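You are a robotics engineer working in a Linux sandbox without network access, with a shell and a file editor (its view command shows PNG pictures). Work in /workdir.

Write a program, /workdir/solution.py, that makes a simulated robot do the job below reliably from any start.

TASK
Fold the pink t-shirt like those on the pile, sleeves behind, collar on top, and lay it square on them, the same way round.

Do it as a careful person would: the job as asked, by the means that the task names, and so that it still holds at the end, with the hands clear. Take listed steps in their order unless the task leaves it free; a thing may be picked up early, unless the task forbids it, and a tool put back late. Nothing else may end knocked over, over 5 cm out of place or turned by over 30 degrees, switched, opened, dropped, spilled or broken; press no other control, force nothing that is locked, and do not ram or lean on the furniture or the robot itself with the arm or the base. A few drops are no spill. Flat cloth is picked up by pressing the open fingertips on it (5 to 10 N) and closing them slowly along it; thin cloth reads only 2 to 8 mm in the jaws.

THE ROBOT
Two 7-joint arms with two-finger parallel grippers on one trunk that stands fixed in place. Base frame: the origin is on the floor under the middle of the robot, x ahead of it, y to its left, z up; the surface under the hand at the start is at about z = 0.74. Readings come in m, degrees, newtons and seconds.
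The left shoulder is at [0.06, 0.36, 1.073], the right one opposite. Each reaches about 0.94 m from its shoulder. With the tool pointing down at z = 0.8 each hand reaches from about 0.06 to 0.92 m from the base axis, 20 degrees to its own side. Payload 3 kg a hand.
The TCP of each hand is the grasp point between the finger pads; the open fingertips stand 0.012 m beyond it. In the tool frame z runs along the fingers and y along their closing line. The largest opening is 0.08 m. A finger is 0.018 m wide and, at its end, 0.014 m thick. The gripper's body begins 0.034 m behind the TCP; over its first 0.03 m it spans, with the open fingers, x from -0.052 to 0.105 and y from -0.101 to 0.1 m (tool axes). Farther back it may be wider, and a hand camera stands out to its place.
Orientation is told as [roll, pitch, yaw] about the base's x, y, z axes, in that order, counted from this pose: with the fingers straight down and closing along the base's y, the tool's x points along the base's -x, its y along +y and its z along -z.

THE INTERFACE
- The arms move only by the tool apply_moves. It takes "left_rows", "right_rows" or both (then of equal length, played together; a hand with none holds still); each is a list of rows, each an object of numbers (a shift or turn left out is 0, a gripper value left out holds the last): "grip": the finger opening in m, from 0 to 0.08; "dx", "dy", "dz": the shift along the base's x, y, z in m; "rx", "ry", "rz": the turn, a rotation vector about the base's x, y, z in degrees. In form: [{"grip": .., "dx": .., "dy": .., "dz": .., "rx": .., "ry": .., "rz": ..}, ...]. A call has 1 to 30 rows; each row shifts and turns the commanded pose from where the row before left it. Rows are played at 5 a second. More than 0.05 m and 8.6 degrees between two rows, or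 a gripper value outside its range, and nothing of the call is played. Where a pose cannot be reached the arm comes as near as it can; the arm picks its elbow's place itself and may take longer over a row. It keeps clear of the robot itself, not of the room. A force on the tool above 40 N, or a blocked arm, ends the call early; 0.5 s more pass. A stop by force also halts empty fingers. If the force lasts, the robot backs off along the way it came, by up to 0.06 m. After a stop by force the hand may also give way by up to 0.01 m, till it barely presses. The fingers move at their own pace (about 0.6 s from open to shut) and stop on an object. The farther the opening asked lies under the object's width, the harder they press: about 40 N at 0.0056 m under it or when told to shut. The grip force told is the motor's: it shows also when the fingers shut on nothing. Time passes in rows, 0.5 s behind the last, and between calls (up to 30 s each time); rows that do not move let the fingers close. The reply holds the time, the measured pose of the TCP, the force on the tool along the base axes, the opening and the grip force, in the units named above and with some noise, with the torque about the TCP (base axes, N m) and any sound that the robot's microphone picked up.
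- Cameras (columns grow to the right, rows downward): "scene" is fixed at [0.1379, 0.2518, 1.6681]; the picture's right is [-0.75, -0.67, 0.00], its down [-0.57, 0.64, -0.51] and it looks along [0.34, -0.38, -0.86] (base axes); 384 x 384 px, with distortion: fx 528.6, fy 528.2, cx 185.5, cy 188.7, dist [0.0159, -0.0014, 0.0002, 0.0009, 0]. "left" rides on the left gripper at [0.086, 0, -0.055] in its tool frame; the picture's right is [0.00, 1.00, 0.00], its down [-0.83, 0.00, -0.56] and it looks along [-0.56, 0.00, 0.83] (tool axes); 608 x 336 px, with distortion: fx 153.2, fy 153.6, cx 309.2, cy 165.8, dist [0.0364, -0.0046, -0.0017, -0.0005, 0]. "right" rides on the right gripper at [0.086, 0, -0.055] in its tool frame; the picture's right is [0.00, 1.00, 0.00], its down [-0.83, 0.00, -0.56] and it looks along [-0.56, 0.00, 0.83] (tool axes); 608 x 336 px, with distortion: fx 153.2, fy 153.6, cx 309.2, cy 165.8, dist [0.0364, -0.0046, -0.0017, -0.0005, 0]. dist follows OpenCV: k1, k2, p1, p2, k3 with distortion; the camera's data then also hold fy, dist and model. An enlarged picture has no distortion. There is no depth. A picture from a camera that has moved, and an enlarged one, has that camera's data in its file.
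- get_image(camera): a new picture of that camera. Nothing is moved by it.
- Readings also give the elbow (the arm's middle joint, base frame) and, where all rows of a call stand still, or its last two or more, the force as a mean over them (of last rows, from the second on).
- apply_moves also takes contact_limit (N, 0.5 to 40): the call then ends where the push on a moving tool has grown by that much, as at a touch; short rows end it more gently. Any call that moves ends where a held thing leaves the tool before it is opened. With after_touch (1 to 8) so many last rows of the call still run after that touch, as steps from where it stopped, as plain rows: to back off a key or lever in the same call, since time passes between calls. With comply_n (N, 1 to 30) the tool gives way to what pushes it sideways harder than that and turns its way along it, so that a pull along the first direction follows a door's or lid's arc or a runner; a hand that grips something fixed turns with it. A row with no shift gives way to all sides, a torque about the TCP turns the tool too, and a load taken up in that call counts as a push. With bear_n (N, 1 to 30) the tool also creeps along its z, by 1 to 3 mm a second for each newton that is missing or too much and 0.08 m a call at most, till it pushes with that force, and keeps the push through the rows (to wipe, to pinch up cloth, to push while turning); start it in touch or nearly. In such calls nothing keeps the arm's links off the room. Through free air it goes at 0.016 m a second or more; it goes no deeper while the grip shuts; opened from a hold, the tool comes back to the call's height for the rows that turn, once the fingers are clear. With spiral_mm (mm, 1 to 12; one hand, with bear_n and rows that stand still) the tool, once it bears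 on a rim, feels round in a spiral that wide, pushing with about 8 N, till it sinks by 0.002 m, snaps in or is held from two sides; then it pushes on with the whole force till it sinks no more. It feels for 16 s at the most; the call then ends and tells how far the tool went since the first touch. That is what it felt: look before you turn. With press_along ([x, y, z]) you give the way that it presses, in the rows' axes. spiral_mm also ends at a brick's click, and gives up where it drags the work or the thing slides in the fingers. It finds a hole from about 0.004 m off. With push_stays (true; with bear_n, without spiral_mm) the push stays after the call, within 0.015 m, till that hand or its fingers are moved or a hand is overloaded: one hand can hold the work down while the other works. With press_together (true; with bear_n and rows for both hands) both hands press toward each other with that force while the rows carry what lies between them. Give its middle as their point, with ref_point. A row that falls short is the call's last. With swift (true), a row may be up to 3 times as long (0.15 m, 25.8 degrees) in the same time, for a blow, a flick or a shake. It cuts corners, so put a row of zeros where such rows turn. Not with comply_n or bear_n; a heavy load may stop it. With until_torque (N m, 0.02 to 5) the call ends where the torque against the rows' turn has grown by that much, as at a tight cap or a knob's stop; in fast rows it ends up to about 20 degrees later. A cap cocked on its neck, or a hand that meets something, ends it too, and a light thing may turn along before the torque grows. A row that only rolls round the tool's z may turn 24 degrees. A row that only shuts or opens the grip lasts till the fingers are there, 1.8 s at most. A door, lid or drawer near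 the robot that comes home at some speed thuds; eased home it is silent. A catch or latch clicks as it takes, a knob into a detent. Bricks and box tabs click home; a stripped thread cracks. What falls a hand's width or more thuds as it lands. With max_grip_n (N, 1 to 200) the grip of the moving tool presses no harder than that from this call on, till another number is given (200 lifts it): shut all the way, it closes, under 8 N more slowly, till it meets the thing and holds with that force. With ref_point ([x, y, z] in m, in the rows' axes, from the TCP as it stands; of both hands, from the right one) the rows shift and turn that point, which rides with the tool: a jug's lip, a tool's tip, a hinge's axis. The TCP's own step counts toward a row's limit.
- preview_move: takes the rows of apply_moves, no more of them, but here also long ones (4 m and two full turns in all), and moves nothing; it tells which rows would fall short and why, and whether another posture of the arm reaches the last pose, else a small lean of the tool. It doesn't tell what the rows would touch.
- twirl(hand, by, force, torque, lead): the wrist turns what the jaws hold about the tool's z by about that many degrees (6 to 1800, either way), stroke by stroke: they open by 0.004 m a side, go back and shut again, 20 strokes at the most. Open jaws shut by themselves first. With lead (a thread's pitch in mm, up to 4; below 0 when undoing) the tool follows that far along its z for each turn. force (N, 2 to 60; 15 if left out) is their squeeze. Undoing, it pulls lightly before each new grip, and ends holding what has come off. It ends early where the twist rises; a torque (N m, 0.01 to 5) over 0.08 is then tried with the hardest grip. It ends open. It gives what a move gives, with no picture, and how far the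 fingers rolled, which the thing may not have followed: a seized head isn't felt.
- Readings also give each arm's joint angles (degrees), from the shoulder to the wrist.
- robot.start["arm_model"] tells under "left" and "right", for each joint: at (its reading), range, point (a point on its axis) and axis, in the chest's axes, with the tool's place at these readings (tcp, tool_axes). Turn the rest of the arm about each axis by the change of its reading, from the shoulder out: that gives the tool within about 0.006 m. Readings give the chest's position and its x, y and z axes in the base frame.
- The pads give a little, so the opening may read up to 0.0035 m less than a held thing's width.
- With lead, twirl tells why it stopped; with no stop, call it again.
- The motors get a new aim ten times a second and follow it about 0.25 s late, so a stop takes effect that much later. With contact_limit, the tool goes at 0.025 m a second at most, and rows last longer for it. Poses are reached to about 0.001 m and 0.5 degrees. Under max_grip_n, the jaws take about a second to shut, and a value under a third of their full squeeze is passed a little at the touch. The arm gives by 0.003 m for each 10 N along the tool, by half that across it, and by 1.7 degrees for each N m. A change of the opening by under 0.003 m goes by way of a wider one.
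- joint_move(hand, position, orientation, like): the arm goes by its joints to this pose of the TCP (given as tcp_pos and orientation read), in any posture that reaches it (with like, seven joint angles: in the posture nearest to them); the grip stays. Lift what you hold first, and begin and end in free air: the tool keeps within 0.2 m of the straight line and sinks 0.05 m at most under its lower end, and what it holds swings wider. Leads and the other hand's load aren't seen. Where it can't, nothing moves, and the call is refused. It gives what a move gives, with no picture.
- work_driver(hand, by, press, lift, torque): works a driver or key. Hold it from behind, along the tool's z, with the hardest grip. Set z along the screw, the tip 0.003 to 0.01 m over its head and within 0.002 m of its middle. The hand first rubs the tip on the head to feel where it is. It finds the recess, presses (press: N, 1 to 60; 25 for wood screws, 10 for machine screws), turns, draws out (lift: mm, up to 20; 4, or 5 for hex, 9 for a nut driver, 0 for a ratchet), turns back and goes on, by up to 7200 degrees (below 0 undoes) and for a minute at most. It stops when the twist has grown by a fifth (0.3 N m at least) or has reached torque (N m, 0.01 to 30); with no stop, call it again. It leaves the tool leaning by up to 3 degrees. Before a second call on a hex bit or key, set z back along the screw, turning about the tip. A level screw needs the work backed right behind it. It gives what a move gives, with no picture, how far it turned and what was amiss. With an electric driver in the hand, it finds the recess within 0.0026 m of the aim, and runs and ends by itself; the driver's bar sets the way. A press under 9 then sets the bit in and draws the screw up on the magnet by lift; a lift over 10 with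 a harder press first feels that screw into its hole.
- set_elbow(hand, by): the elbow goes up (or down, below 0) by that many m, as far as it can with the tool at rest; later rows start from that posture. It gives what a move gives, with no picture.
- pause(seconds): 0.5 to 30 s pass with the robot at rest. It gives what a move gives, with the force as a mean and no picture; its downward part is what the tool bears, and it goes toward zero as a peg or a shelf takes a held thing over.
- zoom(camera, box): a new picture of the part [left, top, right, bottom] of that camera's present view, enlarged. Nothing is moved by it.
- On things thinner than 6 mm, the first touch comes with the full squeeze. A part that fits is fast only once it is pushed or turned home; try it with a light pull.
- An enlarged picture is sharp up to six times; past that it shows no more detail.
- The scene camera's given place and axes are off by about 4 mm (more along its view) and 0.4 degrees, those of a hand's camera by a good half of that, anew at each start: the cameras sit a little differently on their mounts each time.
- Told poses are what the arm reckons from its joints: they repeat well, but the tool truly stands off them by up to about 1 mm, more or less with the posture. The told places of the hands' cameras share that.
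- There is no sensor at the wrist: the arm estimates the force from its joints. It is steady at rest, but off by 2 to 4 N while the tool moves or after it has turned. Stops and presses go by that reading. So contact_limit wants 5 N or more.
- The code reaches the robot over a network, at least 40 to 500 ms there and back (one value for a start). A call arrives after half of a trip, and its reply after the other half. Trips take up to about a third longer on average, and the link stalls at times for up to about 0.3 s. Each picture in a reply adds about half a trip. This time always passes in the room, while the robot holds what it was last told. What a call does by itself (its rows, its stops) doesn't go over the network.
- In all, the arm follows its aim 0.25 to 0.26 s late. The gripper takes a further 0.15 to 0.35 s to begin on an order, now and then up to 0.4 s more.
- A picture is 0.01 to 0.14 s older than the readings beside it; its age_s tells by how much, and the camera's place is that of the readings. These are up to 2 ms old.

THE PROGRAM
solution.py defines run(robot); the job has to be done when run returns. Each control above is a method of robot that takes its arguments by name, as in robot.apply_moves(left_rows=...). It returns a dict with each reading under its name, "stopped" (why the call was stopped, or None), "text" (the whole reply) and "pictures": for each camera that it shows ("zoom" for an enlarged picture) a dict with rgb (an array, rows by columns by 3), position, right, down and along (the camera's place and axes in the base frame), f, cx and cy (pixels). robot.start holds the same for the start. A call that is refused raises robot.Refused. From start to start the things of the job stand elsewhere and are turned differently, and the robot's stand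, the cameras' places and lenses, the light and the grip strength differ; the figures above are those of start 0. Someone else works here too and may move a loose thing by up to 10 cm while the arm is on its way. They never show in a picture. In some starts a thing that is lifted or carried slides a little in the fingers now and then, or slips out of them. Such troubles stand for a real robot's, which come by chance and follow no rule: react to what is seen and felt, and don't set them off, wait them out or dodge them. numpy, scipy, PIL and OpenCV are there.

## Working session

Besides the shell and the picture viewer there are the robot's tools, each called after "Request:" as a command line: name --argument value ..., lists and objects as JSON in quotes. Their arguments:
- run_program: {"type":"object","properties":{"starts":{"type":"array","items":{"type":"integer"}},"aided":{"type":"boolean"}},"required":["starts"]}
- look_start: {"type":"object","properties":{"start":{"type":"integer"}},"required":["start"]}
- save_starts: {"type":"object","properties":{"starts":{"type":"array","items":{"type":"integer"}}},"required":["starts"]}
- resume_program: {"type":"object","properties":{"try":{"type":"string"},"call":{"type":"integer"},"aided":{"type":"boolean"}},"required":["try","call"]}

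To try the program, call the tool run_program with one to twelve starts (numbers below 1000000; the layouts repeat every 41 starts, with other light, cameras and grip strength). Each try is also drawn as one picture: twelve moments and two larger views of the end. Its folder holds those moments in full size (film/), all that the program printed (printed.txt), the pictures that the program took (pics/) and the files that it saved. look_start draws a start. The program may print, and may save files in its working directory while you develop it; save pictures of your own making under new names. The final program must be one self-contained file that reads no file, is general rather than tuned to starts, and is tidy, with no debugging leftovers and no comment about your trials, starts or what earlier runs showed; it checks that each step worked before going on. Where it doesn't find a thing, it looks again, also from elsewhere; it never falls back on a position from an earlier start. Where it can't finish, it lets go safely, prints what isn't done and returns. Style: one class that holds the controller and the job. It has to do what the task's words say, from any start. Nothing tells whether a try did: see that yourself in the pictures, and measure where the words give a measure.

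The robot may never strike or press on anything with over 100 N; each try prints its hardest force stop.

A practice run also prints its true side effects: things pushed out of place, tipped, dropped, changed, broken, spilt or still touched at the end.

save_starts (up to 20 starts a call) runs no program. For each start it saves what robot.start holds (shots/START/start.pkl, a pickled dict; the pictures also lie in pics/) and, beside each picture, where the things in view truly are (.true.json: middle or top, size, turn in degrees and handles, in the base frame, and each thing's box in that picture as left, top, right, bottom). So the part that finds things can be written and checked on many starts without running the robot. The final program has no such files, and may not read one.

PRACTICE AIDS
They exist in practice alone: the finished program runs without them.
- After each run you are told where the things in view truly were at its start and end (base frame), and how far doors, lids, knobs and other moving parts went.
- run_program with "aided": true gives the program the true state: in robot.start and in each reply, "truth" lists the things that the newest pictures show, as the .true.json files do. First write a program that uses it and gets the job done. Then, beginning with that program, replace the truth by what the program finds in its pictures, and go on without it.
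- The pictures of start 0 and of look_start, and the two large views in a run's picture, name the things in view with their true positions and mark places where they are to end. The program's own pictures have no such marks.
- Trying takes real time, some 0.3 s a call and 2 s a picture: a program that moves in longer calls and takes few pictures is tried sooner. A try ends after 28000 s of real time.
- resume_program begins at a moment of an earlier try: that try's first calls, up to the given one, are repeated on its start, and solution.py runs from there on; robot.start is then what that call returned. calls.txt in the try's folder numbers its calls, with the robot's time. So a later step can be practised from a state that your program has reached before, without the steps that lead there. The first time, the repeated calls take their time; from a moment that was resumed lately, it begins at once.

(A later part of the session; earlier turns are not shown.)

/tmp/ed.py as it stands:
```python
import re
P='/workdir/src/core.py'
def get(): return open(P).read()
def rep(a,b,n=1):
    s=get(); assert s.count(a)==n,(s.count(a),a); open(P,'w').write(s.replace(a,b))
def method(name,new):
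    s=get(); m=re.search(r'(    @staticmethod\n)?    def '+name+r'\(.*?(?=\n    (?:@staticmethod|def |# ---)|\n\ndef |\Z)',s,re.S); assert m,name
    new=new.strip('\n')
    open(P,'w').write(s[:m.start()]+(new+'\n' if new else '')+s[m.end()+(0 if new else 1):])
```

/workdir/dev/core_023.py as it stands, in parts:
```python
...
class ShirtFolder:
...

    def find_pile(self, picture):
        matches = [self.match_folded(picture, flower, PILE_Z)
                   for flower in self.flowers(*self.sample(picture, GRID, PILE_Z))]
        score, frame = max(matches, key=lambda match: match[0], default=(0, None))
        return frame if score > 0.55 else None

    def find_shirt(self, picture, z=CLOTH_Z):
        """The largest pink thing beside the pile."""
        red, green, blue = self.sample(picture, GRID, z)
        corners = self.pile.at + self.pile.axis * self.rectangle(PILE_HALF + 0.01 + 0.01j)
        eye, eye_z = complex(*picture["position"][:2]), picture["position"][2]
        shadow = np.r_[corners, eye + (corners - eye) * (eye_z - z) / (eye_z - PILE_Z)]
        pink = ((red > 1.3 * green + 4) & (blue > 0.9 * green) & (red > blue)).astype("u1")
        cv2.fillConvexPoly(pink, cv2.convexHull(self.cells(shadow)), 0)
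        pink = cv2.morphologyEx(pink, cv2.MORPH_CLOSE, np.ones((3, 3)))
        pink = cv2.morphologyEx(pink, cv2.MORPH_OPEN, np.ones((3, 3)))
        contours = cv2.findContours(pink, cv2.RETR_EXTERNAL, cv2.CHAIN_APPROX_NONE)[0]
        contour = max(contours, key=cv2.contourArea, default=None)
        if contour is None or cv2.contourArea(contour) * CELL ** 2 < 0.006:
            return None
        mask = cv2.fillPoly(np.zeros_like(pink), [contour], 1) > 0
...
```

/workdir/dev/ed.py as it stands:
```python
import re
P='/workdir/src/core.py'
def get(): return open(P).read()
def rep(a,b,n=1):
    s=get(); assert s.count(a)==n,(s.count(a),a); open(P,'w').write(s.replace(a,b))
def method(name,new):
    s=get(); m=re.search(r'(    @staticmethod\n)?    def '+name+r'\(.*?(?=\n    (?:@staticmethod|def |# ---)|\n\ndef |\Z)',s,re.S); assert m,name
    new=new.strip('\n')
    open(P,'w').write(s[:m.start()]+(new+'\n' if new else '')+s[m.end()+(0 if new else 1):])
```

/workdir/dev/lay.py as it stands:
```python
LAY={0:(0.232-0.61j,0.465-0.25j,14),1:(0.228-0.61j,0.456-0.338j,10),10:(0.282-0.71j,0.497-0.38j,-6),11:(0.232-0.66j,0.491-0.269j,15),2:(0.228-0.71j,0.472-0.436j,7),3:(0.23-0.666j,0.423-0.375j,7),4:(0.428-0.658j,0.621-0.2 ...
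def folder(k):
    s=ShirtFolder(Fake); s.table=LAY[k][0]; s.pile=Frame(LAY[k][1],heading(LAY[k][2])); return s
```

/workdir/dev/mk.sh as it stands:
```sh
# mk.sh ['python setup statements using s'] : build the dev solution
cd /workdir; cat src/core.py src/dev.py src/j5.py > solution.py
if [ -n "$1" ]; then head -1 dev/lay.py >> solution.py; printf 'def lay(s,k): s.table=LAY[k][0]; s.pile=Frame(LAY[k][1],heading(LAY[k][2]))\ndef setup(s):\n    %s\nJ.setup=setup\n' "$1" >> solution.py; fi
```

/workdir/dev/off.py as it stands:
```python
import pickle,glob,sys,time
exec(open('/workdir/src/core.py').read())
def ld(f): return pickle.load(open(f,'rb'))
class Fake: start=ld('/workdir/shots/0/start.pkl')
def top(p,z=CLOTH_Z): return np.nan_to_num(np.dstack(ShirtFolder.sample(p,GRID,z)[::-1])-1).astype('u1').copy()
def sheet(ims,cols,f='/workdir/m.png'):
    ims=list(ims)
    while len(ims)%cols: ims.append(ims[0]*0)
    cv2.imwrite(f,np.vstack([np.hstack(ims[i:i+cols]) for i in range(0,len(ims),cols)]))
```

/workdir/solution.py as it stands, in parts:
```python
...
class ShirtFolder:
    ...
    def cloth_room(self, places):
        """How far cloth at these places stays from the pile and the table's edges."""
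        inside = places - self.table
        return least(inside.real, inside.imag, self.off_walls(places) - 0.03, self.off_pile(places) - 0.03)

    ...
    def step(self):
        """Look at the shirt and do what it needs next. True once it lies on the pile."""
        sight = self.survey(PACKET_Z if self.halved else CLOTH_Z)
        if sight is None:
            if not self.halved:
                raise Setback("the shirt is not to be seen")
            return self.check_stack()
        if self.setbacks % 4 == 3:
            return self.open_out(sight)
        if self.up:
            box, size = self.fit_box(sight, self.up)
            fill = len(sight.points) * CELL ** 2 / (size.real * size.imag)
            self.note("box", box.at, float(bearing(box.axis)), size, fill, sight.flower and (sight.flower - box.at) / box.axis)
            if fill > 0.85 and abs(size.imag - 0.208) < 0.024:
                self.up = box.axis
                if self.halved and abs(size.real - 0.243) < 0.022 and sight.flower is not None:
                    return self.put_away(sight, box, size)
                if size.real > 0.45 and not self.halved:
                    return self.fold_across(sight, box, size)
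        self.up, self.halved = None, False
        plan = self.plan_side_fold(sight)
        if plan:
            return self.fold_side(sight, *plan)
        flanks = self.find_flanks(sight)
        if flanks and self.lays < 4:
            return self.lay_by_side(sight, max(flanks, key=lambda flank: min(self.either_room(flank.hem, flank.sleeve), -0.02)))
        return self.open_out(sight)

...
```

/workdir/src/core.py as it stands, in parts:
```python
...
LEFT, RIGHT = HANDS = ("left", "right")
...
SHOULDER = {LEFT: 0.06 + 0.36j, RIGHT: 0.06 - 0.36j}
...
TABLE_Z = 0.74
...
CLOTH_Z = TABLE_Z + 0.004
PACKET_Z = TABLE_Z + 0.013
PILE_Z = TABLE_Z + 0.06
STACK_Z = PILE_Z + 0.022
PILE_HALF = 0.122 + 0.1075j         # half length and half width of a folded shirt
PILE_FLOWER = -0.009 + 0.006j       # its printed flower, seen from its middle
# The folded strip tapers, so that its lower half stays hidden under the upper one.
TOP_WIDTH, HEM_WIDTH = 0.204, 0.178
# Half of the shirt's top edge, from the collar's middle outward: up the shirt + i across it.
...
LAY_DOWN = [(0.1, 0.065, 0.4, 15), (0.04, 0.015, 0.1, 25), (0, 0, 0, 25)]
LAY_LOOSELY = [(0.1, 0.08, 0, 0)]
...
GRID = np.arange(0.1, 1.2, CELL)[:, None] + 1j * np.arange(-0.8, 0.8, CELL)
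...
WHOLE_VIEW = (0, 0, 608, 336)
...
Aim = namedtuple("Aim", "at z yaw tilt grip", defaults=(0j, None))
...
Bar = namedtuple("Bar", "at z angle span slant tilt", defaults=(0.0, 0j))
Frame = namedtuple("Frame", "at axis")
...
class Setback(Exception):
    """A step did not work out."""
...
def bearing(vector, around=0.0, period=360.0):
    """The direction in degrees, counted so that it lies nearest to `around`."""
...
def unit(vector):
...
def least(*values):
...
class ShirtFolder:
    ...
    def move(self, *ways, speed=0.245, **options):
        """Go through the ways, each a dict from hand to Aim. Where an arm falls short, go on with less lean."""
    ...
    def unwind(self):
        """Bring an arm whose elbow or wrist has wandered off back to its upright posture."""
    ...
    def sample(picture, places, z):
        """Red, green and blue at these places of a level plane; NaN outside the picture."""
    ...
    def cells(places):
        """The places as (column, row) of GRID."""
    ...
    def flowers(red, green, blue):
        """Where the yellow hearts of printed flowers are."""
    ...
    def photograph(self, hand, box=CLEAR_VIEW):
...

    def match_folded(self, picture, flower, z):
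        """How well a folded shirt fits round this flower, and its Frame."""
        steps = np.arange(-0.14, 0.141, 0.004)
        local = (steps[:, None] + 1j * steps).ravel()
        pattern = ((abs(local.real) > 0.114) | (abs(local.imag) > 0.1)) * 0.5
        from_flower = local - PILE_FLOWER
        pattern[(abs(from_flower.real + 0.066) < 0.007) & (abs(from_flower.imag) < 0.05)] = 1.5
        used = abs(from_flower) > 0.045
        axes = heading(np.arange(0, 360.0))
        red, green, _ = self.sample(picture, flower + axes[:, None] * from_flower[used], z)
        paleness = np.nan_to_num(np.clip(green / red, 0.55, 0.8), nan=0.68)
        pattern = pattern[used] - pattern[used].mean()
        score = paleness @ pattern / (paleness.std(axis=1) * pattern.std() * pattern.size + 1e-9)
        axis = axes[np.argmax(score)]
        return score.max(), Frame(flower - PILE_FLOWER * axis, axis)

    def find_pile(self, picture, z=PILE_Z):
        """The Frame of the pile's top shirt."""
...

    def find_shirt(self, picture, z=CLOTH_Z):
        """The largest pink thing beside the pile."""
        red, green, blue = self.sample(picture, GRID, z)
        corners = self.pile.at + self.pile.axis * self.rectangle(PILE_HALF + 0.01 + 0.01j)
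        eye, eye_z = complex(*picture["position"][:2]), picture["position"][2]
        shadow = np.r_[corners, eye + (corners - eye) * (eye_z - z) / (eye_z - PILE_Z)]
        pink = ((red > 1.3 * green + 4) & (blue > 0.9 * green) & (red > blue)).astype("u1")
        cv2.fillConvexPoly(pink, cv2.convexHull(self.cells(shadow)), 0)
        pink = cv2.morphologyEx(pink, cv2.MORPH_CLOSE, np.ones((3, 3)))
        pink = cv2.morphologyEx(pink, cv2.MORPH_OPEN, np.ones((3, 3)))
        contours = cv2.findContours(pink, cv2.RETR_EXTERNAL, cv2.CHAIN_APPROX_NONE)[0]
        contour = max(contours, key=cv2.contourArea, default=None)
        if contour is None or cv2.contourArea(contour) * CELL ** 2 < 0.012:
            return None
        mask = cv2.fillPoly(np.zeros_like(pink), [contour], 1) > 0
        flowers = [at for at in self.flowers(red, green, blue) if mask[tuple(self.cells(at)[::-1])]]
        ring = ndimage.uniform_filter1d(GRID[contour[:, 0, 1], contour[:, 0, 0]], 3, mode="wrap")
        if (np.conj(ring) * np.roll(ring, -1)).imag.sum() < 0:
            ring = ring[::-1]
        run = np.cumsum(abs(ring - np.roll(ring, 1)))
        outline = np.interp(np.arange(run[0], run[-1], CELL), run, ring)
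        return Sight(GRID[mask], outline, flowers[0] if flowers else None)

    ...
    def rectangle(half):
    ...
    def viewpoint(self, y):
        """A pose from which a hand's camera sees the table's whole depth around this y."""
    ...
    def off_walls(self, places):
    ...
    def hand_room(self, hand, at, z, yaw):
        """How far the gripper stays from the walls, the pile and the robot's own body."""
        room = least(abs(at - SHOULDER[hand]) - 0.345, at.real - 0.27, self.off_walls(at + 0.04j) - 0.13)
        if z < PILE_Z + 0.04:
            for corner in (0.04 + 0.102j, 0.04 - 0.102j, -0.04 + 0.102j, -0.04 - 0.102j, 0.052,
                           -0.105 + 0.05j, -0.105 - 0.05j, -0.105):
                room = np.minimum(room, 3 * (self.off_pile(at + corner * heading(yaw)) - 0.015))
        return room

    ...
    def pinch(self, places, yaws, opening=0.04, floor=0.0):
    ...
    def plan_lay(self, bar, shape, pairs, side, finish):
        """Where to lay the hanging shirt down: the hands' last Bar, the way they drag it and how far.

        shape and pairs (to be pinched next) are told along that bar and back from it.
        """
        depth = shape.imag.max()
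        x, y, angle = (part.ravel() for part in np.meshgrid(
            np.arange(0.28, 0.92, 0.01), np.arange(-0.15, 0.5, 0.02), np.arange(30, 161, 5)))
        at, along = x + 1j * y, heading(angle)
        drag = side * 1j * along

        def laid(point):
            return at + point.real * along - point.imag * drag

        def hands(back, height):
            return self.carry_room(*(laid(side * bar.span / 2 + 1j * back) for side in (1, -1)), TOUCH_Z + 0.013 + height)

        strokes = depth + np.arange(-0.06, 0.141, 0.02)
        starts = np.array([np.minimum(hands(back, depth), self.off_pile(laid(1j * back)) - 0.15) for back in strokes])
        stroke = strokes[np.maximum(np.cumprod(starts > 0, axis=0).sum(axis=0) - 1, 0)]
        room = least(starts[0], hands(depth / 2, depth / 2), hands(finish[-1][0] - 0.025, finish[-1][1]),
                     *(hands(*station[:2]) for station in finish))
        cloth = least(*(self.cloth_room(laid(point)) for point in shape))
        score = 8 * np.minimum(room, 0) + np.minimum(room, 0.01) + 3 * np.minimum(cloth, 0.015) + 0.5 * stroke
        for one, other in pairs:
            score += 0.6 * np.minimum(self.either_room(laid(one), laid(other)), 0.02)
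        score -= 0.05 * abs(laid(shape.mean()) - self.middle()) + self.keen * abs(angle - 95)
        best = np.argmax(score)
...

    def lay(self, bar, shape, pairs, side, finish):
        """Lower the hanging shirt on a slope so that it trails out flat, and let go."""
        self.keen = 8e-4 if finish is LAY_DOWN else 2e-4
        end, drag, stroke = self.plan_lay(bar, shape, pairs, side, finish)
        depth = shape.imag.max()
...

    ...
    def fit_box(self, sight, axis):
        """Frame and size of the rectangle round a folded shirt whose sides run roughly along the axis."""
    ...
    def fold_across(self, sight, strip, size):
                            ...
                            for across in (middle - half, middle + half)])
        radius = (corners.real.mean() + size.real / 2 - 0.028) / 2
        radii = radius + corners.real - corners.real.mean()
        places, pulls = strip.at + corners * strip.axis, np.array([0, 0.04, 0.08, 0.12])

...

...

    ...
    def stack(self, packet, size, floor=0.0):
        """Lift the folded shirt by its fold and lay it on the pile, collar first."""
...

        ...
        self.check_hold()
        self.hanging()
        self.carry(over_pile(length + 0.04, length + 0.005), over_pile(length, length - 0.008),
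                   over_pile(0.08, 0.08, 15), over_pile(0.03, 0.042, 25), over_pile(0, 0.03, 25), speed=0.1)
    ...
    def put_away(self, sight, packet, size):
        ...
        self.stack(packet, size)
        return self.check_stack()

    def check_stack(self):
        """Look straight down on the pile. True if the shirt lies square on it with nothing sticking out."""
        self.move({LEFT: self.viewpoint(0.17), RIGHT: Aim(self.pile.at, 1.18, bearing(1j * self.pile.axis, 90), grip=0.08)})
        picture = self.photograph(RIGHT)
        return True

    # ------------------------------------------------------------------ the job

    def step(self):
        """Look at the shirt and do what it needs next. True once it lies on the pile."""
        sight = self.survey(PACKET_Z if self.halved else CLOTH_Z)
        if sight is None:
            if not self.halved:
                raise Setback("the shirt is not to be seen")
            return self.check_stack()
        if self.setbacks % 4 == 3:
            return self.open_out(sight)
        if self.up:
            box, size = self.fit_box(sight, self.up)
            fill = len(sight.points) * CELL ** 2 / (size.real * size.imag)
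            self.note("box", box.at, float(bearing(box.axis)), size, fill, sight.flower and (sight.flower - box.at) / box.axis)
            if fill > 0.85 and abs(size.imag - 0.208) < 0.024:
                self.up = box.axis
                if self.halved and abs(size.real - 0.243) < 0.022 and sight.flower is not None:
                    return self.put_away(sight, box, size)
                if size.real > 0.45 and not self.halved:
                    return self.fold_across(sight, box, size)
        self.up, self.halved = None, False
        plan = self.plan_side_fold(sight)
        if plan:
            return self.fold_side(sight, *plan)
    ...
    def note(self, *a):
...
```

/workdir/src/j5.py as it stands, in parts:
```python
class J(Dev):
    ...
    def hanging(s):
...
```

Request:
resume_program --try "023_start8" --call 60 --aided true

```text
start 8: the program ran to its end; ended at 250 s after 51 calls; force stops 0; side effects: none; picture: runs/026_start8/film.png
truly, at the start (base frame, m): pink t-shirt middle [0.621, -0.025, 0.765], its own corners (two of the hem, then the upper outer ends) [[0.535, -0.027, 0.742], [0.619, -0.058, 0.754], [0.597, 0.074, 0.741], [0.606, -0.099, 0.741]], the middle of its top edge [0.686, 0.063, 0.743], 19% lying open; folded pink t-shirt middle [0.72, -0.419, 0.792], turned -66.0 degrees; folded pink t-shirt middle [0.726, -0.424, 0.771], turned -65.0 degrees; folded pink t-shirt middle [0.729, -0.416, 0.75], turned -67.0 degrees
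truly, at the end (base frame, m): pink t-shirt middle [0.612, 0.117, 0.746], its own corners (two of the hem, then the upper outer ends) [[0.42, -0.057, 0.736], [0.639, -0.127, 0.745], [0.641, 0.205, 0.749], [0.418, 0.277, 0.739]], the middle of its top edge [0.702, 0.302, 0.742], 74% lying open; folded pink t-shirt middle [0.72, -0.419, 0.792], turned -66.0 degrees; folded pink t-shirt middle [0.726, -0.424, 0.771], turned -65.0 degrees; folded pink t-shirt middle [0.729, -0.416, 0.75], turned -67.0 degrees
The shirt is not folded and stacked: the trailing shirt is not to be seen
```

```bash
cd /workdir; cut -c1-230 runs/026_start8/log.txt; ls runs/026_start8/*.pkl
```

```text
[4 t=137 w=4] survey v01 area 0.098 table (0.434-0.66j) pile (0.721-0.421j) 24.0
[4 t=137 w=4]   OC [[0.666,-0.131,0.755],[0.579,-0.112,0.749],[0.601,0.237,0.747],[0.524,0.213,0.764]] N [0.558, 0.327, 0.742] top 0.769 open 0.52
[4 t=137 w=4] box (0.584+0.091j) 97.95 (0.496+0.208j) 0.946 None
[4 t=137 w=4] need -0.114
[4 t=137 w=5] slide (0.113-0.06j) 67.5 0.017 -0.0 span 0.315 goal (0.113-0.04j) 67.5 0.021
[6 t=144 w=22] STOP stopped in row 1 (left hand): the force on the tool changed by as much as was asked; the commanded pose now li []
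[12 t=155 w=70] survey v03 area 0.098 table (0.434-0.66j) pile (0.721-0.421j) 26.0
[12 t=155 w=70]   OC [[0.937,0.019,0.756],[0.885,-0.054,0.749],[0.569,0.104,0.747],[0.561,0.021,0.762]] N [0.469, 0.099, 0.742] top 0.769 open 0.53
[12 t=155 w=70] box (0.697+0.024j) 164.82 (0.502+0.209j) 0.939 None
[14 t=161 w=85] STOP stopped in row 1 (left hand): the force on the tool changed by as much as was asked; the commanded pose now li []
[15 t=167 w=132] pinch l:[0.5177,0.1633,0.7566] [0,0,-105] q[38,-12,21,17] F[0,1,6] o=0.0027 r:[0.4563,0.0023,0.7562] [0,0,75] q[20,19,-30,23] F[3,2,6] o=0.0048
[15 t=167 w=132]   OC [[0.916,0.021,0.755],[0.866,-0.052,0.749],[0.554,0.107,0.748],[0.541,0.024,0.76]] N [0.467, 0.105, 0.746] top 0.769 open 0.51
[15 t=167 w=132] pull 0.12 [-0.111 -0.071 -0.032  0.007]
[22 t=181 w=230] survey v05 area 0.054 table (0.434-0.66j) pile (0.722-0.421j) 25.0
[22 t=181 w=230]   OC [[0.805,0.03,0.754],[0.749,-0.035,0.748],[0.768,0.039,0.768],[0.768,0.001,0.748]] N [0.85, 0.006, 0.742] top 0.777 open 0.3
[22 t=181 w=230] box (0.728+0.011j) -11.225 (0.268+0.219j) 0.915 (0.028+0.001j)
[24 t=187 w=255] STOP stopped in row 1 (left hand): the force on the tool changed by as much as was asked; the commanded pose now li []
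[25 t=189 w=275] pinch l:[0.5915,-0.0562,0.7605] [0,0,-57] q[41,-4,4,37] F[0,0,5] o=0.0031 r:[0.5697,-0.42,1.2692] [0,4,0] q[-14,7,0,94] F[3,-1,0] o=0.0799
[25 t=189 w=275]   OC [[0.794,0.022,0.754],[0.736,-0.044,0.748],[0.757,0.032,0.767],[0.756,-0.006,0.748]] N [0.838, -0.003, 0.742] top 0.777 open 0.3
[28 t=196 w=338] SETBACK the trailing shirt is not to be seen
[35 t=207 w=417] survey v08 area 0.027 table (0.434-0.66j) pile (0.722-0.421j) 25.0
[35 t=207 w=417]   OC [[0.685,0.143,0.742],[0.586,0.16,0.742],[0.659,0.158,0.77],[0.668,0.225,0.741]] N [0.644, 0.126, 0.742] top 0.858 open 0.16
[37 t=214 w=439] STOP stopped in row 1 (left hand): the force on the tool changed by as much as was asked; the commanded pose now li []
[38 t=217 w=530] pinch l:[0.6853,0.0853,0.7571] [0,0,-160] q[24,0,0,38] F[2,2,6] o=0.001 r:[0.5696,-0.4198,1.2703] [0,4,0] q[-11,4,0,96] F[2,0,1] o=0.0799
[38 t=217 w=530]   OC [[0.681,0.142,0.741],[0.578,0.162,0.741],[0.656,0.156,0.758],[0.668,0.226,0.741]] N [0.641, 0.125, 0.741] top 0.814 open 0.16
[43 t=230 w=870] STOP stopped in row 1 (right hand): the force on the tool changed by as much as was asked; the commanded pose now l []
[44 t=232 w=928] pinch l:[0.6002,0.37,0.9792] [0,0,-90] q[12,-13,2,49] F[0,1,0] o=0.0014 r:[0.5848,0.0411,0.7547] [0,0,89] q[21,18,-22,36] F[0,-1,5] o=0.0031
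[44 t=232 w=928]   OC [[0.599,0.095,0.742],[0.586,0.048,0.74],[0.545,0.262,0.832],[0.673,0.125,0.749]] N [0.638, 0.347, 0.867] top 0.97 open 0.23
[47 t=238 w=1070] STOP stopped in row 2 (right hand): the force on the tool changed by as much as was asked; the commanded pose now l []
[47 t=238 w=1070] taut 0.394 0.491
[48 t=239 w=1083] lay (0.8+0.05j) 75 -1 room 0.068 cloth 0.021 stroke 0.47
[51 t=250 w=1215] end OC [[0.42,-0.057,0.736],[0.639,-0.127,0.745],[0.641,0.205,0.749],[0.418,0.277,0.739]] N [0.702, 0.302, 0.742] top 0.769 open 0.74
runs/026_start8/v01_survey_l.pkl
runs/026_start8/v02_survey_r.pkl
runs/026_start8/v03_survey_l.pkl
runs/026_start8/v04_survey_r.pkl
runs/026_start8/v05_survey_l.pkl
runs/026_start8/v06_survey_r.pkl
runs/026_start8/v07_draw_out_r.pkl
runs/026_start8/v08_survey_l.pkl
runs/026_start8/v09_survey_r.pkl
runs/026_start8/v10_draw_out_r.pkl
```

```bash
cd /workdir && python dev/big.py 3 0.56 0.0014 runs/026_start8/v0{3,5}*l.pkl runs/026_start8/v06*r.pkl
```

```text
(no output)
```

View /workdir/m.png

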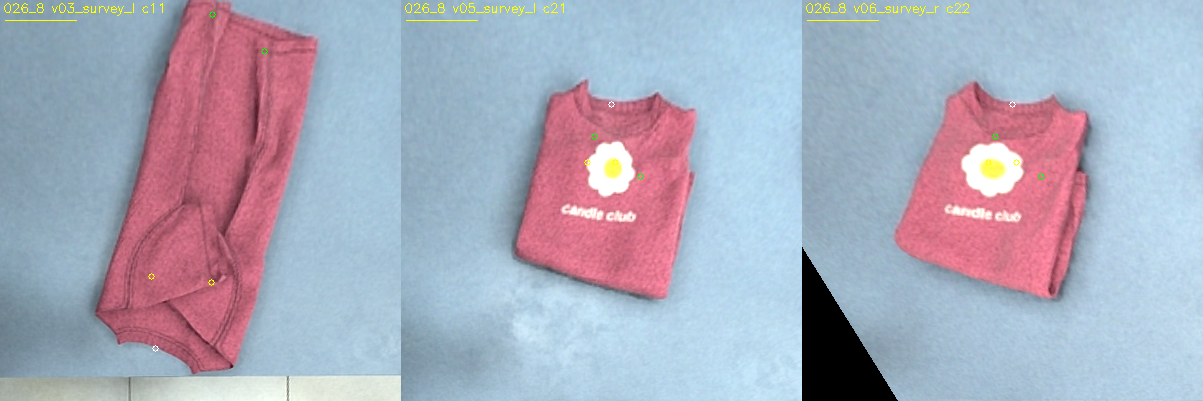

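```bash
cd /workdir && cat > dev/wid.py <<'E'
exec(open('/workdir/dev/off.py').read())
import re
for f in sorted(sys.argv[1:],key=lambda f:[int(x) for x in re.findall(r'\d+',f)]):
    p=ld(f)
    if not p['pile']: continue
    s=ShirtFolder(Fake); s.table=p['table']; s.pile=Frame(*p['pile']); si=s.find_shirt(p,PACKET_Z-.004)
    tr=[t for t in p['truth'] or [] if t['name']=='pink t-shirt']
    if not tr or not si: continue
    N=complex(*tr[0]['neck'][:2]); up=unit(N-si.points.mean())
    try: b,sz=s.fit_box(si,up)
    except: continue
    if sz.imag>.25 or sz.real<.4: continue
    l=(si.points-N)/b.axis
    print(f[9:-13],np.round(sz,3),*[f'{a}: {l.imag[m].max()*1e3:.0f}/{-l.imag[m].min()*1e3:.0f}={np.ptp(l.imag[m])*1e3:.0f}' for a in(-.04,-.13,-.23,-.33,-.42) for m in [abs(l.real-a)<.005]])
E
python dev/wid.py runs/023_*/v*survey_l.pkl
```

```text
start0/v10 (0.47+0.215j) -0.04: 103/110=213 -0.13: 104/107=211 -0.23: 99/106=205 -0.33: 94/103=197 -0.42: 87/83=170
start0/v12 (0.467+0.216j) -0.04: 106/107=213 -0.13: 108/106=214 -0.23: 103/105=208 -0.33: 99/102=201 -0.42: 94/84=177
start1/v10 (0.469+0.203j) -0.04: 104/100=204 -0.13: 102/96=197 -0.23: 96/95=191 -0.33: 96/94=190 -0.42: 94/88=181
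start1/v12 (0.47+0.203j) -0.04: 110/94=204 -0.13: 108/92=200 -0.23: 100/92=192 -0.33: 102/91=193 -0.42: 101/83=184
start2/v10 (0.466+0.213j) -0.04: 99/111=210 -0.13: 103/106=208 -0.23: 97/103=200 -0.33: 88/97=185 -0.42: 87/87=174
start2/v12 (0.47+0.213j) -0.04: 108/103=211 -0.13: 111/95=207 -0.23: 106/93=200 -0.33: 95/89=184 -0.42: 96/79=175
start3/v10 (0.478+0.208j) -0.04: 100/108=207 -0.13: 97/109=205 -0.23: 94/105=199 -0.33: 92/101=193 -0.42: 83/94=177
start3/v12 (0.481+0.208j) -0.04: 109/96=206 -0.13: 108/98=206 -0.23: 104/95=199 -0.33: 103/91=194 -0.42: 95/84=179
start4/v16 (0.476+0.209j) -0.04: 112/93=204 -0.13: 115/89=204 -0.23: 111/88=198 -0.33: 111/92=202 -0.42: 102/78=180
start4/v18 (0.474+0.208j) -0.04: 107/96=202 -0.13: 112/94=206 -0.23: 108/90=198 -0.33: 108/95=202 -0.42: 101/85=186
start5/v10 (0.478+0.202j) -0.04: 103/100=203 -0.13: 104/92=197 -0.23: 102/91=192 -0.33: 99/90=189 -0.42: 93/89=182
start5/v12 (0.487+0.204j) -0.04: 105/99=204 -0.13: 107/93=200 -0.23: 102/87=189 -0.33: 102/89=190 -0.42: 97/86=184
start5/v14 (0.487+0.204j) -0.04: 106/100=205 -0.13: 106/92=199 -0.23: 103/86=189 -0.33: 101/88=189 -0.42: 97/86=183
start5/v16 (0.487+0.204j) -0.04: 106/100=205 -0.13: 107/92=198 -0.23: 102/86=188 -0.33: 101/88=189 -0.42: 97/86=183
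start7/v10 (0.472+0.203j) -0.04: 98/104=202 -0.13: 99/99=198 -0.23: 95/100=195 -0.33: 95/98=193 -0.42: 87/91=178
start7/v12 (0.475+0.202j) -0.04: 96/106=202 -0.13: 97/104=200 -0.23: 92/103=195 -0.33: 93/101=194 -0.42: 85/93=178
start8/v12 (0.492+0.207j) -0.04: 109/96=205 -0.13: 111/94=205 -0.23: 110/91=201 -0.33: 111/95=206 -0.42: 107/92=199
start8/v14 (0.482+0.214j) -0.04: 100/108=208 -0.13: 96/110=206 -0.23: 97/109=205 -0.33: 99/112=210 -0.42: 96/103=200
start9/v12 (0.469+0.208j) -0.04: 106/99=205 -0.13: 109/96=205 -0.23: 107/93=200 -0.33: 103/93=196 -0.42: 93/80=173
start9/v14 (0.477+0.21j) -0.04: 112/96=208 -0.13: 114/93=207 -0.23: 111/88=199 -0.33: 107/89=196 -0.42: 97/76=173
start12/v14 (0.487+0.195j) -0.04: 95/100=195 -0.13: 95/97=193 -0.23: 93/93=186 -0.33: 92/95=187 -0.42: 89/90=179
```

```bash
cd /workdir && cat > /tmp/p4.py <<'E'
exec(open('/workdir/dev/ed.py').read())
rep('TOP_WIDTH, HEM_WIDTH = 0.204, 0.178','''TOP_WIDTH, HEM_WIDTH = 0.207, 0.168
PACKET_FLOWER = 0.016               # how far the flower of the newly folded shirt lies ahead of its middle''')
rep('''        radius = (corners.real.mean() + size.real / 2 - 0.028) / 2
        radii = radius + corners.real - corners.real.mean()
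''','''        radii = 2 * PILE_HALF.real - 0.013 - (size.real / 2 - corners.real)
''')
rep('''    def find_shirt(self, picture, z=CLOTH_Z):
        """The largest pink thing beside the pile."""
        red, green, blue = self.sample(picture, GRID, z)
        corners = self.pile.at + self.pile.axis * self.rectangle(PILE_HALF + 0.01 + 0.01j)
        eye, eye_z = complex(*picture["position"][:2]), picture["position"][2]
        shadow = np.r_[corners, eye + (corners - eye) * (eye_z - z) / (eye_z - PILE_Z)]
        pink = ((red > 1.3 * green + 4) & (blue > 0.9 * green) & (red > blue)).astype("u1")
        cv2.fillConvexPoly(pink, cv2.convexHull(self.cells(shadow)), 0)
''','''    def find_shirt(self, picture, z=CLOTH_Z):
        """The Sight of the largest pink thing at this height; below its top, the pile is left out."""
        red, green, blue = self.sample(picture, GRID, z)
        pink = ((red > 1.3 * green + 4) & (blue > 0.9 * green) & (red > blue)).astype("u1")
        if z < PILE_Z:
            corners = self.pile.at + self.pile.axis * self.rectangle(PILE_HALF + 0.01 + 0.01j)
            eye, eye_z = complex(*picture["position"][:2]), picture["position"][2]
            shadow = np.r_[corners, eye + (corners - eye) * (eye_z - z) / (eye_z - PILE_Z)]
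            cv2.fillConvexPoly(pink, cv2.convexHull(self.cells(shadow)), 0)
''')
method('check_stack','''
    def check_stack(self):
        """Look straight down on the pile and set the shirt right, or else take it off again. True if it may stay."""
        for tolerance in (0.018, 0.02, 0.023):
            self.move({LEFT: self.viewpoint(0.17),
                       RIGHT: Aim(self.pile.at, 1.18, bearing(1j * self.pile.axis, 90), grip=0.08)})
            self.unwind()
            picture = self.photograph(RIGHT)
            sight, top = self.find_shirt(picture, PILE_Z + 0.014), self.find_pile(picture, STACK_Z)
            if sight is None:
                raise Setback("the pile is not to be seen")
            local = (sight.outline - self.pile.at) / self.pile.axis
            overhang = np.sort(np.maximum(abs(local.real) - PILE_HALF.real, abs(local.imag) - PILE_HALF.imag))[-8]
            if top is None:
                self.note("stack", overhang, "no top")
                break
            packet = Frame(top.at + (PILE_FLOWER - PACKET_FLOWER) * top.axis, top.axis)
            offset, turn = abs(packet.at - self.pile.at), abs(bearing(packet.axis / self.pile.axis))
            self.note("stack", overhang, (packet.at - self.pile.at) / self.pile.axis, float(bearing(packet.axis / self.pile.axis)),
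                      np.array([local.real.max() - .122, -local.real.min() - .122, local.imag.max() - .1075, -local.imag.min() - .1075]))
            if overhang < tolerance and offset < tolerance + 0.006 and turn < 12:
                return True
            if offset > 0.045 or turn > 25 or overhang > 0.05 or tolerance > 0.02:
                break
            self.stack(packet, 2 * PILE_HALF, PILE_Z - TABLE_Z + 0.002)
        place = self.pile.at + 0.05 * unit(sight.points.mean() - self.pile.at)
        self.pinch({RIGHT: place}, {RIGHT: bearing(1j * self.pile.axis, 90)}, 0.06, PILE_Z - TABLE_Z + 0.002)
        self.up = None
        raise Setback("the shirt did not lie square on the pile")
''')
E
python /tmp/p4.py; cat > dev/e14.py <<'E'
exec(open('/workdir/dev/off.py').read())
class Stop(Exception): pass
def stop(*a,**k): raise Stop
for f in sys.argv[1:]:
    p=ld(f); s=ShirtFolder(Fake); s.table=p['table']; s.pile=Frame(*p['pile'])
    if 'hanging' in f:
        fl=s.flowers(*s.sample(p,GRID,PILE_Z)); print(f[5:],[(round(m[0],2),np.round((m[1].at-s.pile.at)/s.pile.axis,3),round(bearing(m[1].axis/s.pile.axis))) for m in [s.match_folded(p,x,PILE_Z) for x in fl]]); continue
    s.move=s.unwind=lambda *a:0; s.photograph=lambda *a:p; s.pinch=stop
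    s.note=lambda *a: print(f[5:-18],*[np.round(x,3) if not isinstance(x,str) else x for x in a], [round(s.match_folded(p,x,STACK_Z)[0],2) for x in s.flowers(*s.sample(p,GRID,STACK_Z))])
    try: s.check_stack()
    except Stop: print('  would correct')
E
python dev/e14.py runs/023_*/*check_stack*.pkl runs/023_*/*hanging*.pkl; python dev/big.py 3 0.4 0.0012 $(for f in runs/023_*/*check_stack*.pkl; do echo $f@0.815; done) $(for f in runs/023_*/*hanging*.pkl; do echo $f@0.8; done)
```

```text
023_start12/v21 stack 0.012 no top [np.float64(0.52)]
  would correct
023_start3/v19 stack 0.018 (0.033+0.006j) -175.0 [0.014 0.004 0.019 0.003] [np.float64(0.59)]
  would correct
023_start9/v19 stack 0.017 (0.023+0.033j) -88.0 [ 0.008 -0.003  0.018 -0.002] [np.float64(0.56)]
  would correct
023_start12/v20_hanging_r.pkl [(np.float64(0.67), np.complex128(0.009+0.002j), 2), (np.float64(0.32), np.complex128(0.231+0.212j), -144)]
023_start3/v18_hanging_r.pkl [(np.float64(0.66), np.complex128(0.005-0.001j), 0)]
023_start9/v18_hanging_r.pkl [(np.float64(0.67), np.complex128(0.002-0.001j), 0)]
```

View /workdir/m.png

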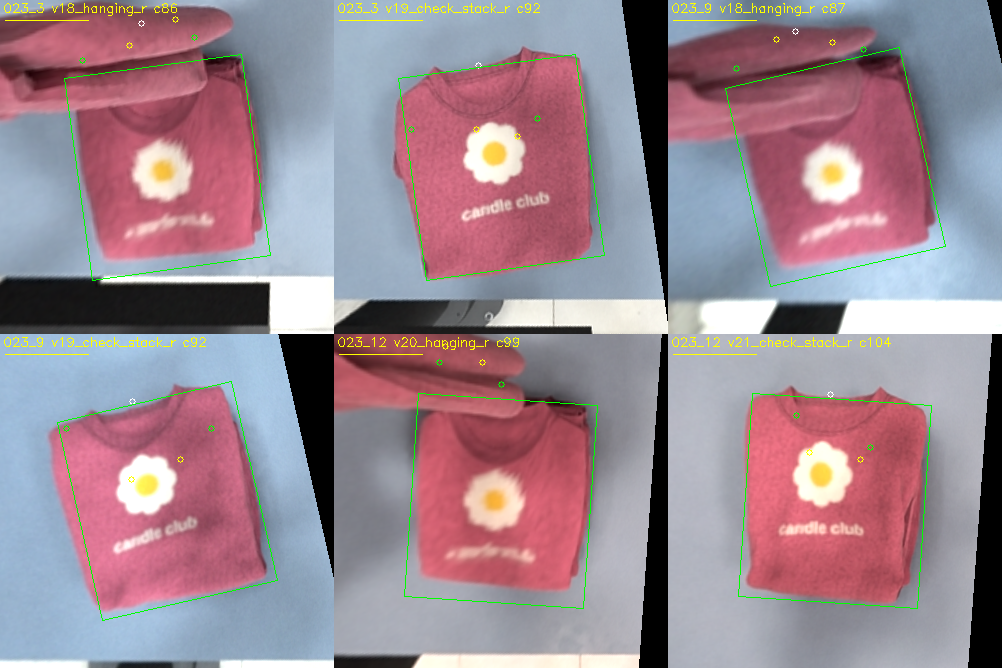

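```bash
cd /workdir && cat > /tmp/p5.py <<'E'
exec(open('/workdir/dev/ed.py').read())
method('find_pile','''
    def find_pile(self, picture):
        """The Frame of the pile's top shirt."""
        flowers = self.flowers(*self.sample(picture, GRID, PILE_Z))
        matches = [self.match_folded(picture, flower) for flower in flowers
                   if self.pile is None or abs(flower - self.pile.at) < 0.14]
        score, frame = max(matches, key=lambda match: match[0], default=(0, None))
        return frame if score > 0.55 else None

    def find_stacked(self, picture):
        """The Frame of the shirt laid on the pile, from its flower and the lettering below that."""
        sight = self.find_shirt(picture, STACK_Z)
        if sight is None or sight.flower is None:
            return None
        ring = sight.points[abs(abs(sight.points - sight.flower) - 0.066) < 0.014]
        red, green, _ = self.sample(picture, ring[None], STACK_Z)[:, 0]
        letters = np.clip(np.nan_to_num(green / red - np.nanmedian(green / red)) - 0.1, 0, 0.1)
        axis = unit((letters * (sight.flower - ring)).sum())
        return Frame(sight.flower - PACKET_FLOWER * axis, axis)
''')
rep('def match_folded(self, picture, flower, z):','def match_folded(self, picture, flower):')
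rep('from_flower[used], z)','from_flower[used], PILE_Z)')
rep('''sight, top = self.find_shirt(picture, PILE_Z + 0.014), self.find_pile(picture, STACK_Z)''','''sight, packet = self.find_shirt(picture, PILE_Z + 0.016), self.find_stacked(picture)''')
rep('''            if top is None:''','''            if packet is None:''')
rep('''            packet = Frame(top.at + (PILE_FLOWER - PACKET_FLOWER) * top.axis, top.axis)
''','')
rep('''        self.hanging()
''','''        pile = self.find_pile(self.photograph(RIGHT, WHOLE_VIEW))
        self.note("pile now", pile and (pile.at - self.pile.at) / self.pile.axis)
        if pile and abs(pile.at - self.pile.at) + 0.1 * abs(pile.axis - self.pile.axis) > 0.025:
            self.pile = pile
''')
rep('''        self.keen = 8e-4 if finish is LAY_DOWN else 2e-4
''','''        self.keen = 8e-4 if finish is LAY_DOWN else 2e-4
''')
E
python /tmp/p5.py; sed -i 's/, \[round(s.match_folded(p,x,STACK_Z).*$/)/; s/match_folded(p,x,PILE_Z)/match_folded(p,x)/' dev/e14.py; python dev/e14.py runs/023_*/*check_stack*.pkl
cat > dev/e15.py <<'E'
# lay plans per layout
exec(open('/workdir/dev/off.py').read()); exec(open('/workdir/dev/lay.py').read())
for k in sorted(LAY):
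    s=folder(k); out=[]
    s.note=lambda *a: out.append(' '.join(str(np.round(x,3)) if not isinstance(x,str) else x[0] for x in a[1:]))
    s.carry=s.check_hold=s.let_go=lambda *a,**k:0
    bar=Bar(0j,1,90,.55)
    s.lay(bar,np.array([-bar.span / 2, bar.span / 2, 0.25 + 0.25j, -0.1 + 0.33j, 0.1 + 0.33j, -0.25 + 0.2j]),[(0.26 + 0.22j, -0.1 + 0.27j)], -1,LAY_LOOSELY)
    for side in(1,-1):
        shape = np.array([-0.18, 0.18, 0.27, 0.24, 0.06, -0.26]) + 1j * np.array([0, 0, 0.21, 0.32, 0.47, 0.32])
        s.lay(Bar(0j,1,90,.325), shape, [shape[:2], shape[-2:] - 0.03j], side, LAY_DOWN)
    print(k,' | '.join(out))
E
python dev/e15.py
```

```text
023_start12/v21 stack 0.011 (0.014+0.016j) 2.962 [ 0.014 -0.004  0.005 -0.004]
023_start3/v19 stack 0.016 (0.001+0.003j) 3.849 [0.014 0.004 0.018 0.003]
023_start9/v19 stack 0.016 (0.008+0.018j) -0.6 [ 0.008 -0.004  0.017 -0.002]
0 (0.84+0.13j) 85 -1 r 0.013 c 0.033 s 0.47 | (0.43+0.33j) 35 1 r 0.004 c 0.042 s 0.41 | (0.71+0.13j) 65 -1 r -0.0 c 0.077 s 0.41
1 (0.84+0.13j) 85 -1 r 0.009 c 0.034 s 0.47 | (0.36+0.27j) 65 1 r -0.002 c 0.056 s 0.41 | (0.64+0.03j) 35 -1 r 0.001 c 0.015 s 0.41
2 (0.87+0.01j) 90 -1 r 0.003 c 0.028 s 0.47 | (0.38+0.01j) 90 1 r 0.005 c 0.048 s 0.41 | (0.73-0.05j) 75 -1 r 0.002 c 0.064 s 0.41
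3 (0.87+0.01j) 90 -1 r 0.005 c 0.03 s 0.47 | (0.36+0.23j) 65 1 r -0.001 c 0.054 s 0.41 | (0.65-0.03j) 35 -1 r 0.001 c 0.023 s 0.41
4 (0.91+0.15j) 100 -1 r 0.004 c 0.024 s 0.45 | (0.46+0.19j) 90 1 r 0.004 c 0.032 s 0.41 | (0.83+0.13j) 75 -1 r -0.004 c -0.036 s 0.47
5 (0.81+0.11j) 80 -1 r 0.036 c 0.039 s 0.47 | (0.39+0.29j) 80 1 r 0.002 c 0.027 s 0.49 | (0.8+0.13j) 70 -1 r 0.012 c 0.047 s 0.49
6 (0.87+0.09j) 85 -1 r 0.023 c 0.018 s 0.47 | (0.45+0.21j) 90 1 r 0.004 c 0.014 s 0.41 | (0.83+0.15j) 75 -1 r -0.003 c -0.044 s 0.41
7 (0.79+0.15j) 80 -1 r 0.036 c 0.062 s 0.47 | (0.35+0.33j) 70 1 r 0.001 c 0.058 s 0.41 | (0.66+0.09j) 40 -1 r -0.001 c 0.025 s 0.41
8 (0.85+0.09j) 85 -1 r 0.025 c 0.066 s 0.47 | (0.45+0.13j) 90 1 r 0.026 c 0.016 s 0.45 | (0.79+0.07j) 65 -1 r 0.0 c -0.045 s 0.45
9 (0.89+0.21j) 95 -1 r 0.031 c 0.029 s 0.47 | (0.41+0.31j) 85 1 r 0.013 c 0.062 s 0.43 | (0.81+0.17j) 70 -1 r 0.005 c 0.057 s 0.51
10 (0.89+0.05j) 95 -1 r 0.013 c 0.038 s 0.47 | (0.4+0.15j) 80 1 r 0.002 c 0.079 s 0.43 | (0.8+0.11j) 85 -1 r 0.005 c 0.055 s 0.41
11 (0.86+0.11j) 90 -1 r 0.017 c 0.042 s 0.45 | (0.42+0.29j) 40 1 r -0.006 c 0.021 s 0.41 | (0.73+0.11j) 70 -1 r -0.007 c 0.077 s 0.41
```

```bash
cd /workdir && python -c "
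import cv2
a=cv2.imread('runs/023_start3/film.png'); print(a.shape)
h=a.shape[0]; cv2.imwrite('m.png',cv2.resize(a[int(h*.5):],None,fx=.7,fy=.7,interpolation=cv2.INTER_AREA))"
```

```text
(1000, 1280, 3)
```

View /workdir/m.png

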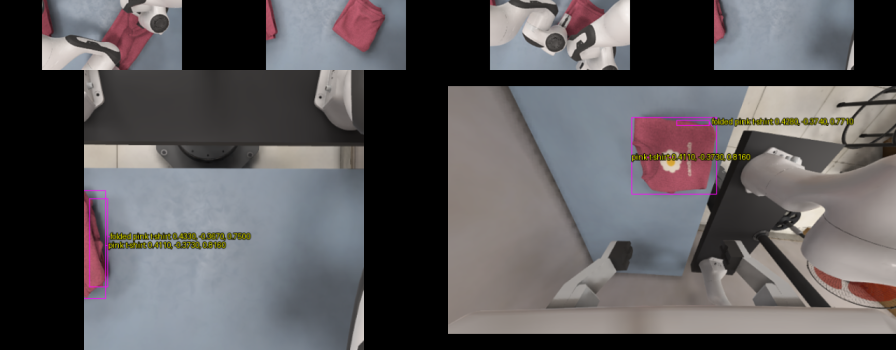

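```bash
cd /workdir && cat > /tmp/p6.py <<'E'
exec(open('/workdir/dev/ed.py').read())
rep('''        room = least(abs(at - SHOULDER[hand]) - 0.345, at.real - 0.27, self.off_walls(at + 0.04j) - 0.13)
''','''        bulk = 0.17j + (0.13 if z < TABLE_Z + 0.42 else 0.08)      # high up, only the fingers point at the far wall
        room = least(abs(at - SHOULDER[hand]) - 0.345, at.real - 0.27, self.off_walls(at + bulk))
''')
rep('''        depth = shape.imag.max()
        slope = [(stroke, depth + 0.02, 1, 0), (stroke - 0.015, depth - 0.03, 1, 0)] + finish''','''        depth, outward = shape.imag.max(), 40 * (side > 0)
        slope = [(stroke, depth + 0.02, 1, outward), (stroke - 0.015, depth - 0.03, 1, outward)] + finish''')
rep("self.keen = 8e-4 if finish is LAY_DOWN else 2e-4\n        ","")
rep("self.keen * abs(angle - 95)","6e-4 * abs(angle - 88)")
rep("np.arange(-0.06, 0.141, 0.02)","np.arange(-0.06, 0.081, 0.01)")
E
python /tmp/p6.py; time python dev/e15.py; bash dev/mk.sh; d=runs/023_start8; python dev/fake.py $d/v03*r.pkl $d/v{01,04,06,08,10,12}*l.pkl runs/026_start8/v03*l.pkl runs/026_start8/v05*l.pkl | grep -v "pinch l" | tail -12
```

```text
0 (0.81+0.15j) 90 -1 r 0.035 c 0.025 s 0.41 | (0.4+0.25j) 80 1 r 0.003 c 0.029 s 0.43 | (0.71+0.13j) 65 -1 r -0.0 c 0.077 s 0.41
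1 (0.79+0.09j) 85 -1 r 0.059 c 0.04 s 0.41 | (0.37+0.27j) 65 1 r 0.009 c 0.066 s 0.45 | (0.63+0.01j) 30 -1 r 0.004 c 0.017 s 0.42
2 (0.8+0.05j) 85 -1 r 0.013 c 0.074 s 0.41 | (0.37+0.17j) 65 1 r 0.009 c 0.066 s 0.45 | (0.73-0.05j) 75 -1 r 0.002 c 0.064 s 0.41
3 (0.79+0.09j) 85 -1 r 0.017 c 0.086 s 0.41 | (0.37+0.23j) 65 1 r 0.009 c 0.064 s 0.45 | (0.65-0.03j) 35 -1 r 0.001 c 0.023 s 0.41
4 (0.91+0.15j) 100 -1 r 0.004 c 0.024 s 0.41 | (0.46+0.19j) 90 1 r 0.004 c 0.032 s 0.41 | (0.83+0.13j) 75 -1 r -0.004 c -0.036 s 0.48
5 (0.79+0.11j) 85 -1 r 0.057 c 0.02 s 0.41 | (0.4+0.29j) 75 1 r 0.011 c 0.021 s 0.52 | (0.8+0.13j) 70 -1 r 0.012 c 0.047 s 0.49
6 (0.83+0.11j) 90 -1 r 0.025 c 0.018 s 0.41 | (0.45+0.21j) 90 1 r 0.004 c 0.014 s 0.41 | (0.83+0.15j) 75 -1 r -0.003 c -0.044 s 0.41
7 (0.77+0.17j) 85 -1 r 0.041 c 0.081 s 0.41 | (0.36+0.31j) 70 1 r 0.005 c 0.068 s 0.46 | (0.66+0.09j) 40 -1 r -0.001 c 0.025 s 0.41
8 (0.79+0.09j) 85 -1 r 0.025 c 0.019 s 0.41 | (0.45+0.13j) 90 1 r 0.026 c 0.016 s 0.45 | (0.79+0.07j) 65 -1 r 0.0 c -0.045 s 0.46
9 (0.76+0.19j) 85 -1 r 0.021 c 0.017 s 0.41 | (0.41+0.31j) 85 1 r 0.013 c 0.062 s 0.43 | (0.81+0.17j) 70 -1 r 0.005 c 0.057 s 0.51
10 (0.8+0.05j) 85 -1 r 0.013 c 0.068 s 0.41 | (0.4+0.15j) 80 1 r 0.002 c 0.079 s 0.48 | (0.81+0.11j) 85 -1 r 0.003 c 0.065 s 0.42
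11 (0.83+0.11j) 90 -1 r 0.025 c 0.016 s 0.41 | (0.41+0.23j) 80 1 r 0.01 c 0.019 s 0.42 | (0.73+0.11j) 70 -1 r -0.007 c 0.077 s 0.41
[126 t=225 w=8] match 0.933 (1, -1) 0.006 72.0 False
[135 t=241 w=8] survey v26 area 0.136 table (0.434-0.658j) pile (0.721-0.42j) 24.0
[135 t=241 w=8] box (0.705+0.029j) 73.65 (0.488+0.366j) 0.763 None
[135 t=241 w=8] match 0.939 (-1,) 0.006 76.5 False
[135 t=241 w=8] edge 0.001 0.104
[135 t=241 w=8] need -0.113
[135 t=241 w=9] slide (-0.087+0.04j) 15.0 0.025 0.009 span 0.31 goal (-0.087+0.04j) 15.0 0.025
[143 t=253 w=9] survey v28 area 0.136 table (0.434-0.658j) pile (0.721-0.42j) 24.0
[143 t=253 w=9] box (0.631+0.096j) 90.919 (0.479+0.371j) 0.764 None
[143 t=253 w=9] match 0.937 (-1,) 0.006 96.0 False
[143 t=253 w=9] edge 0.002 0.104
The shirt is not folded and stacked: the shirt would not fold neatly
real	0m35.593s
user	0m32.023s
sys	0m3.602s
```

```bash
cd /workdir && cat > /tmp/p7.py <<'E'
exec(open('/workdir/dev/ed.py').read())
rep("np.arange(-0.06, 0.081, 0.01)","np.arange(-0.06, 0.141, 0.02)")
rep("return least(inside.real, inside.imag,","return least(inside.real + 0.012, inside.imag,")
E
python /tmp/p7.py; bash dev/mk.sh 's.limit=170'; sed -i 's/abs(size.real - 0.243) < 0.022/abs(size.real - 0.243) < 0.032/' solution.py; d=runs/023_start8; python dev/fake.py $d/v03*r.pkl $d/v{01,04,06,08,10,12}*l.pkl runs/026_start8/v03*l.pkl runs/026_start8/v05*l.pkl | grep -v "pinch l" | tail -12; bash dev/mk.sh 's.limit=235'
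```

```text
[94 t=170 w=5] aside 0 0.022
[99 t=181 w=5] stack 0.003 (-0.031+0.013j) 2.774 [-0.019 -0.001  0.004 -0.015]
[103 t=190 w=5] aside 0.252 0.09
[105 t=192 w=5] pile now 0j
[105 t=192 w=5] aside 0.252 0.088
[105 t=192 w=5] aside 0.212 0.068
[105 t=192 w=5] aside 0.08 0.03
[105 t=192 w=5] aside 0.03 0.026
[105 t=192 w=5] aside 0 0.022
[110 t=204 w=5] stack 0.003 (-0.031+0.013j) 2.774 [-0.019 -0.001  0.004 -0.015]
[113 t=208 w=5] SETBACK the shirt did not lie square on the pile
The shirt is not folded and stacked: the shirt did not lie square on the pile
```

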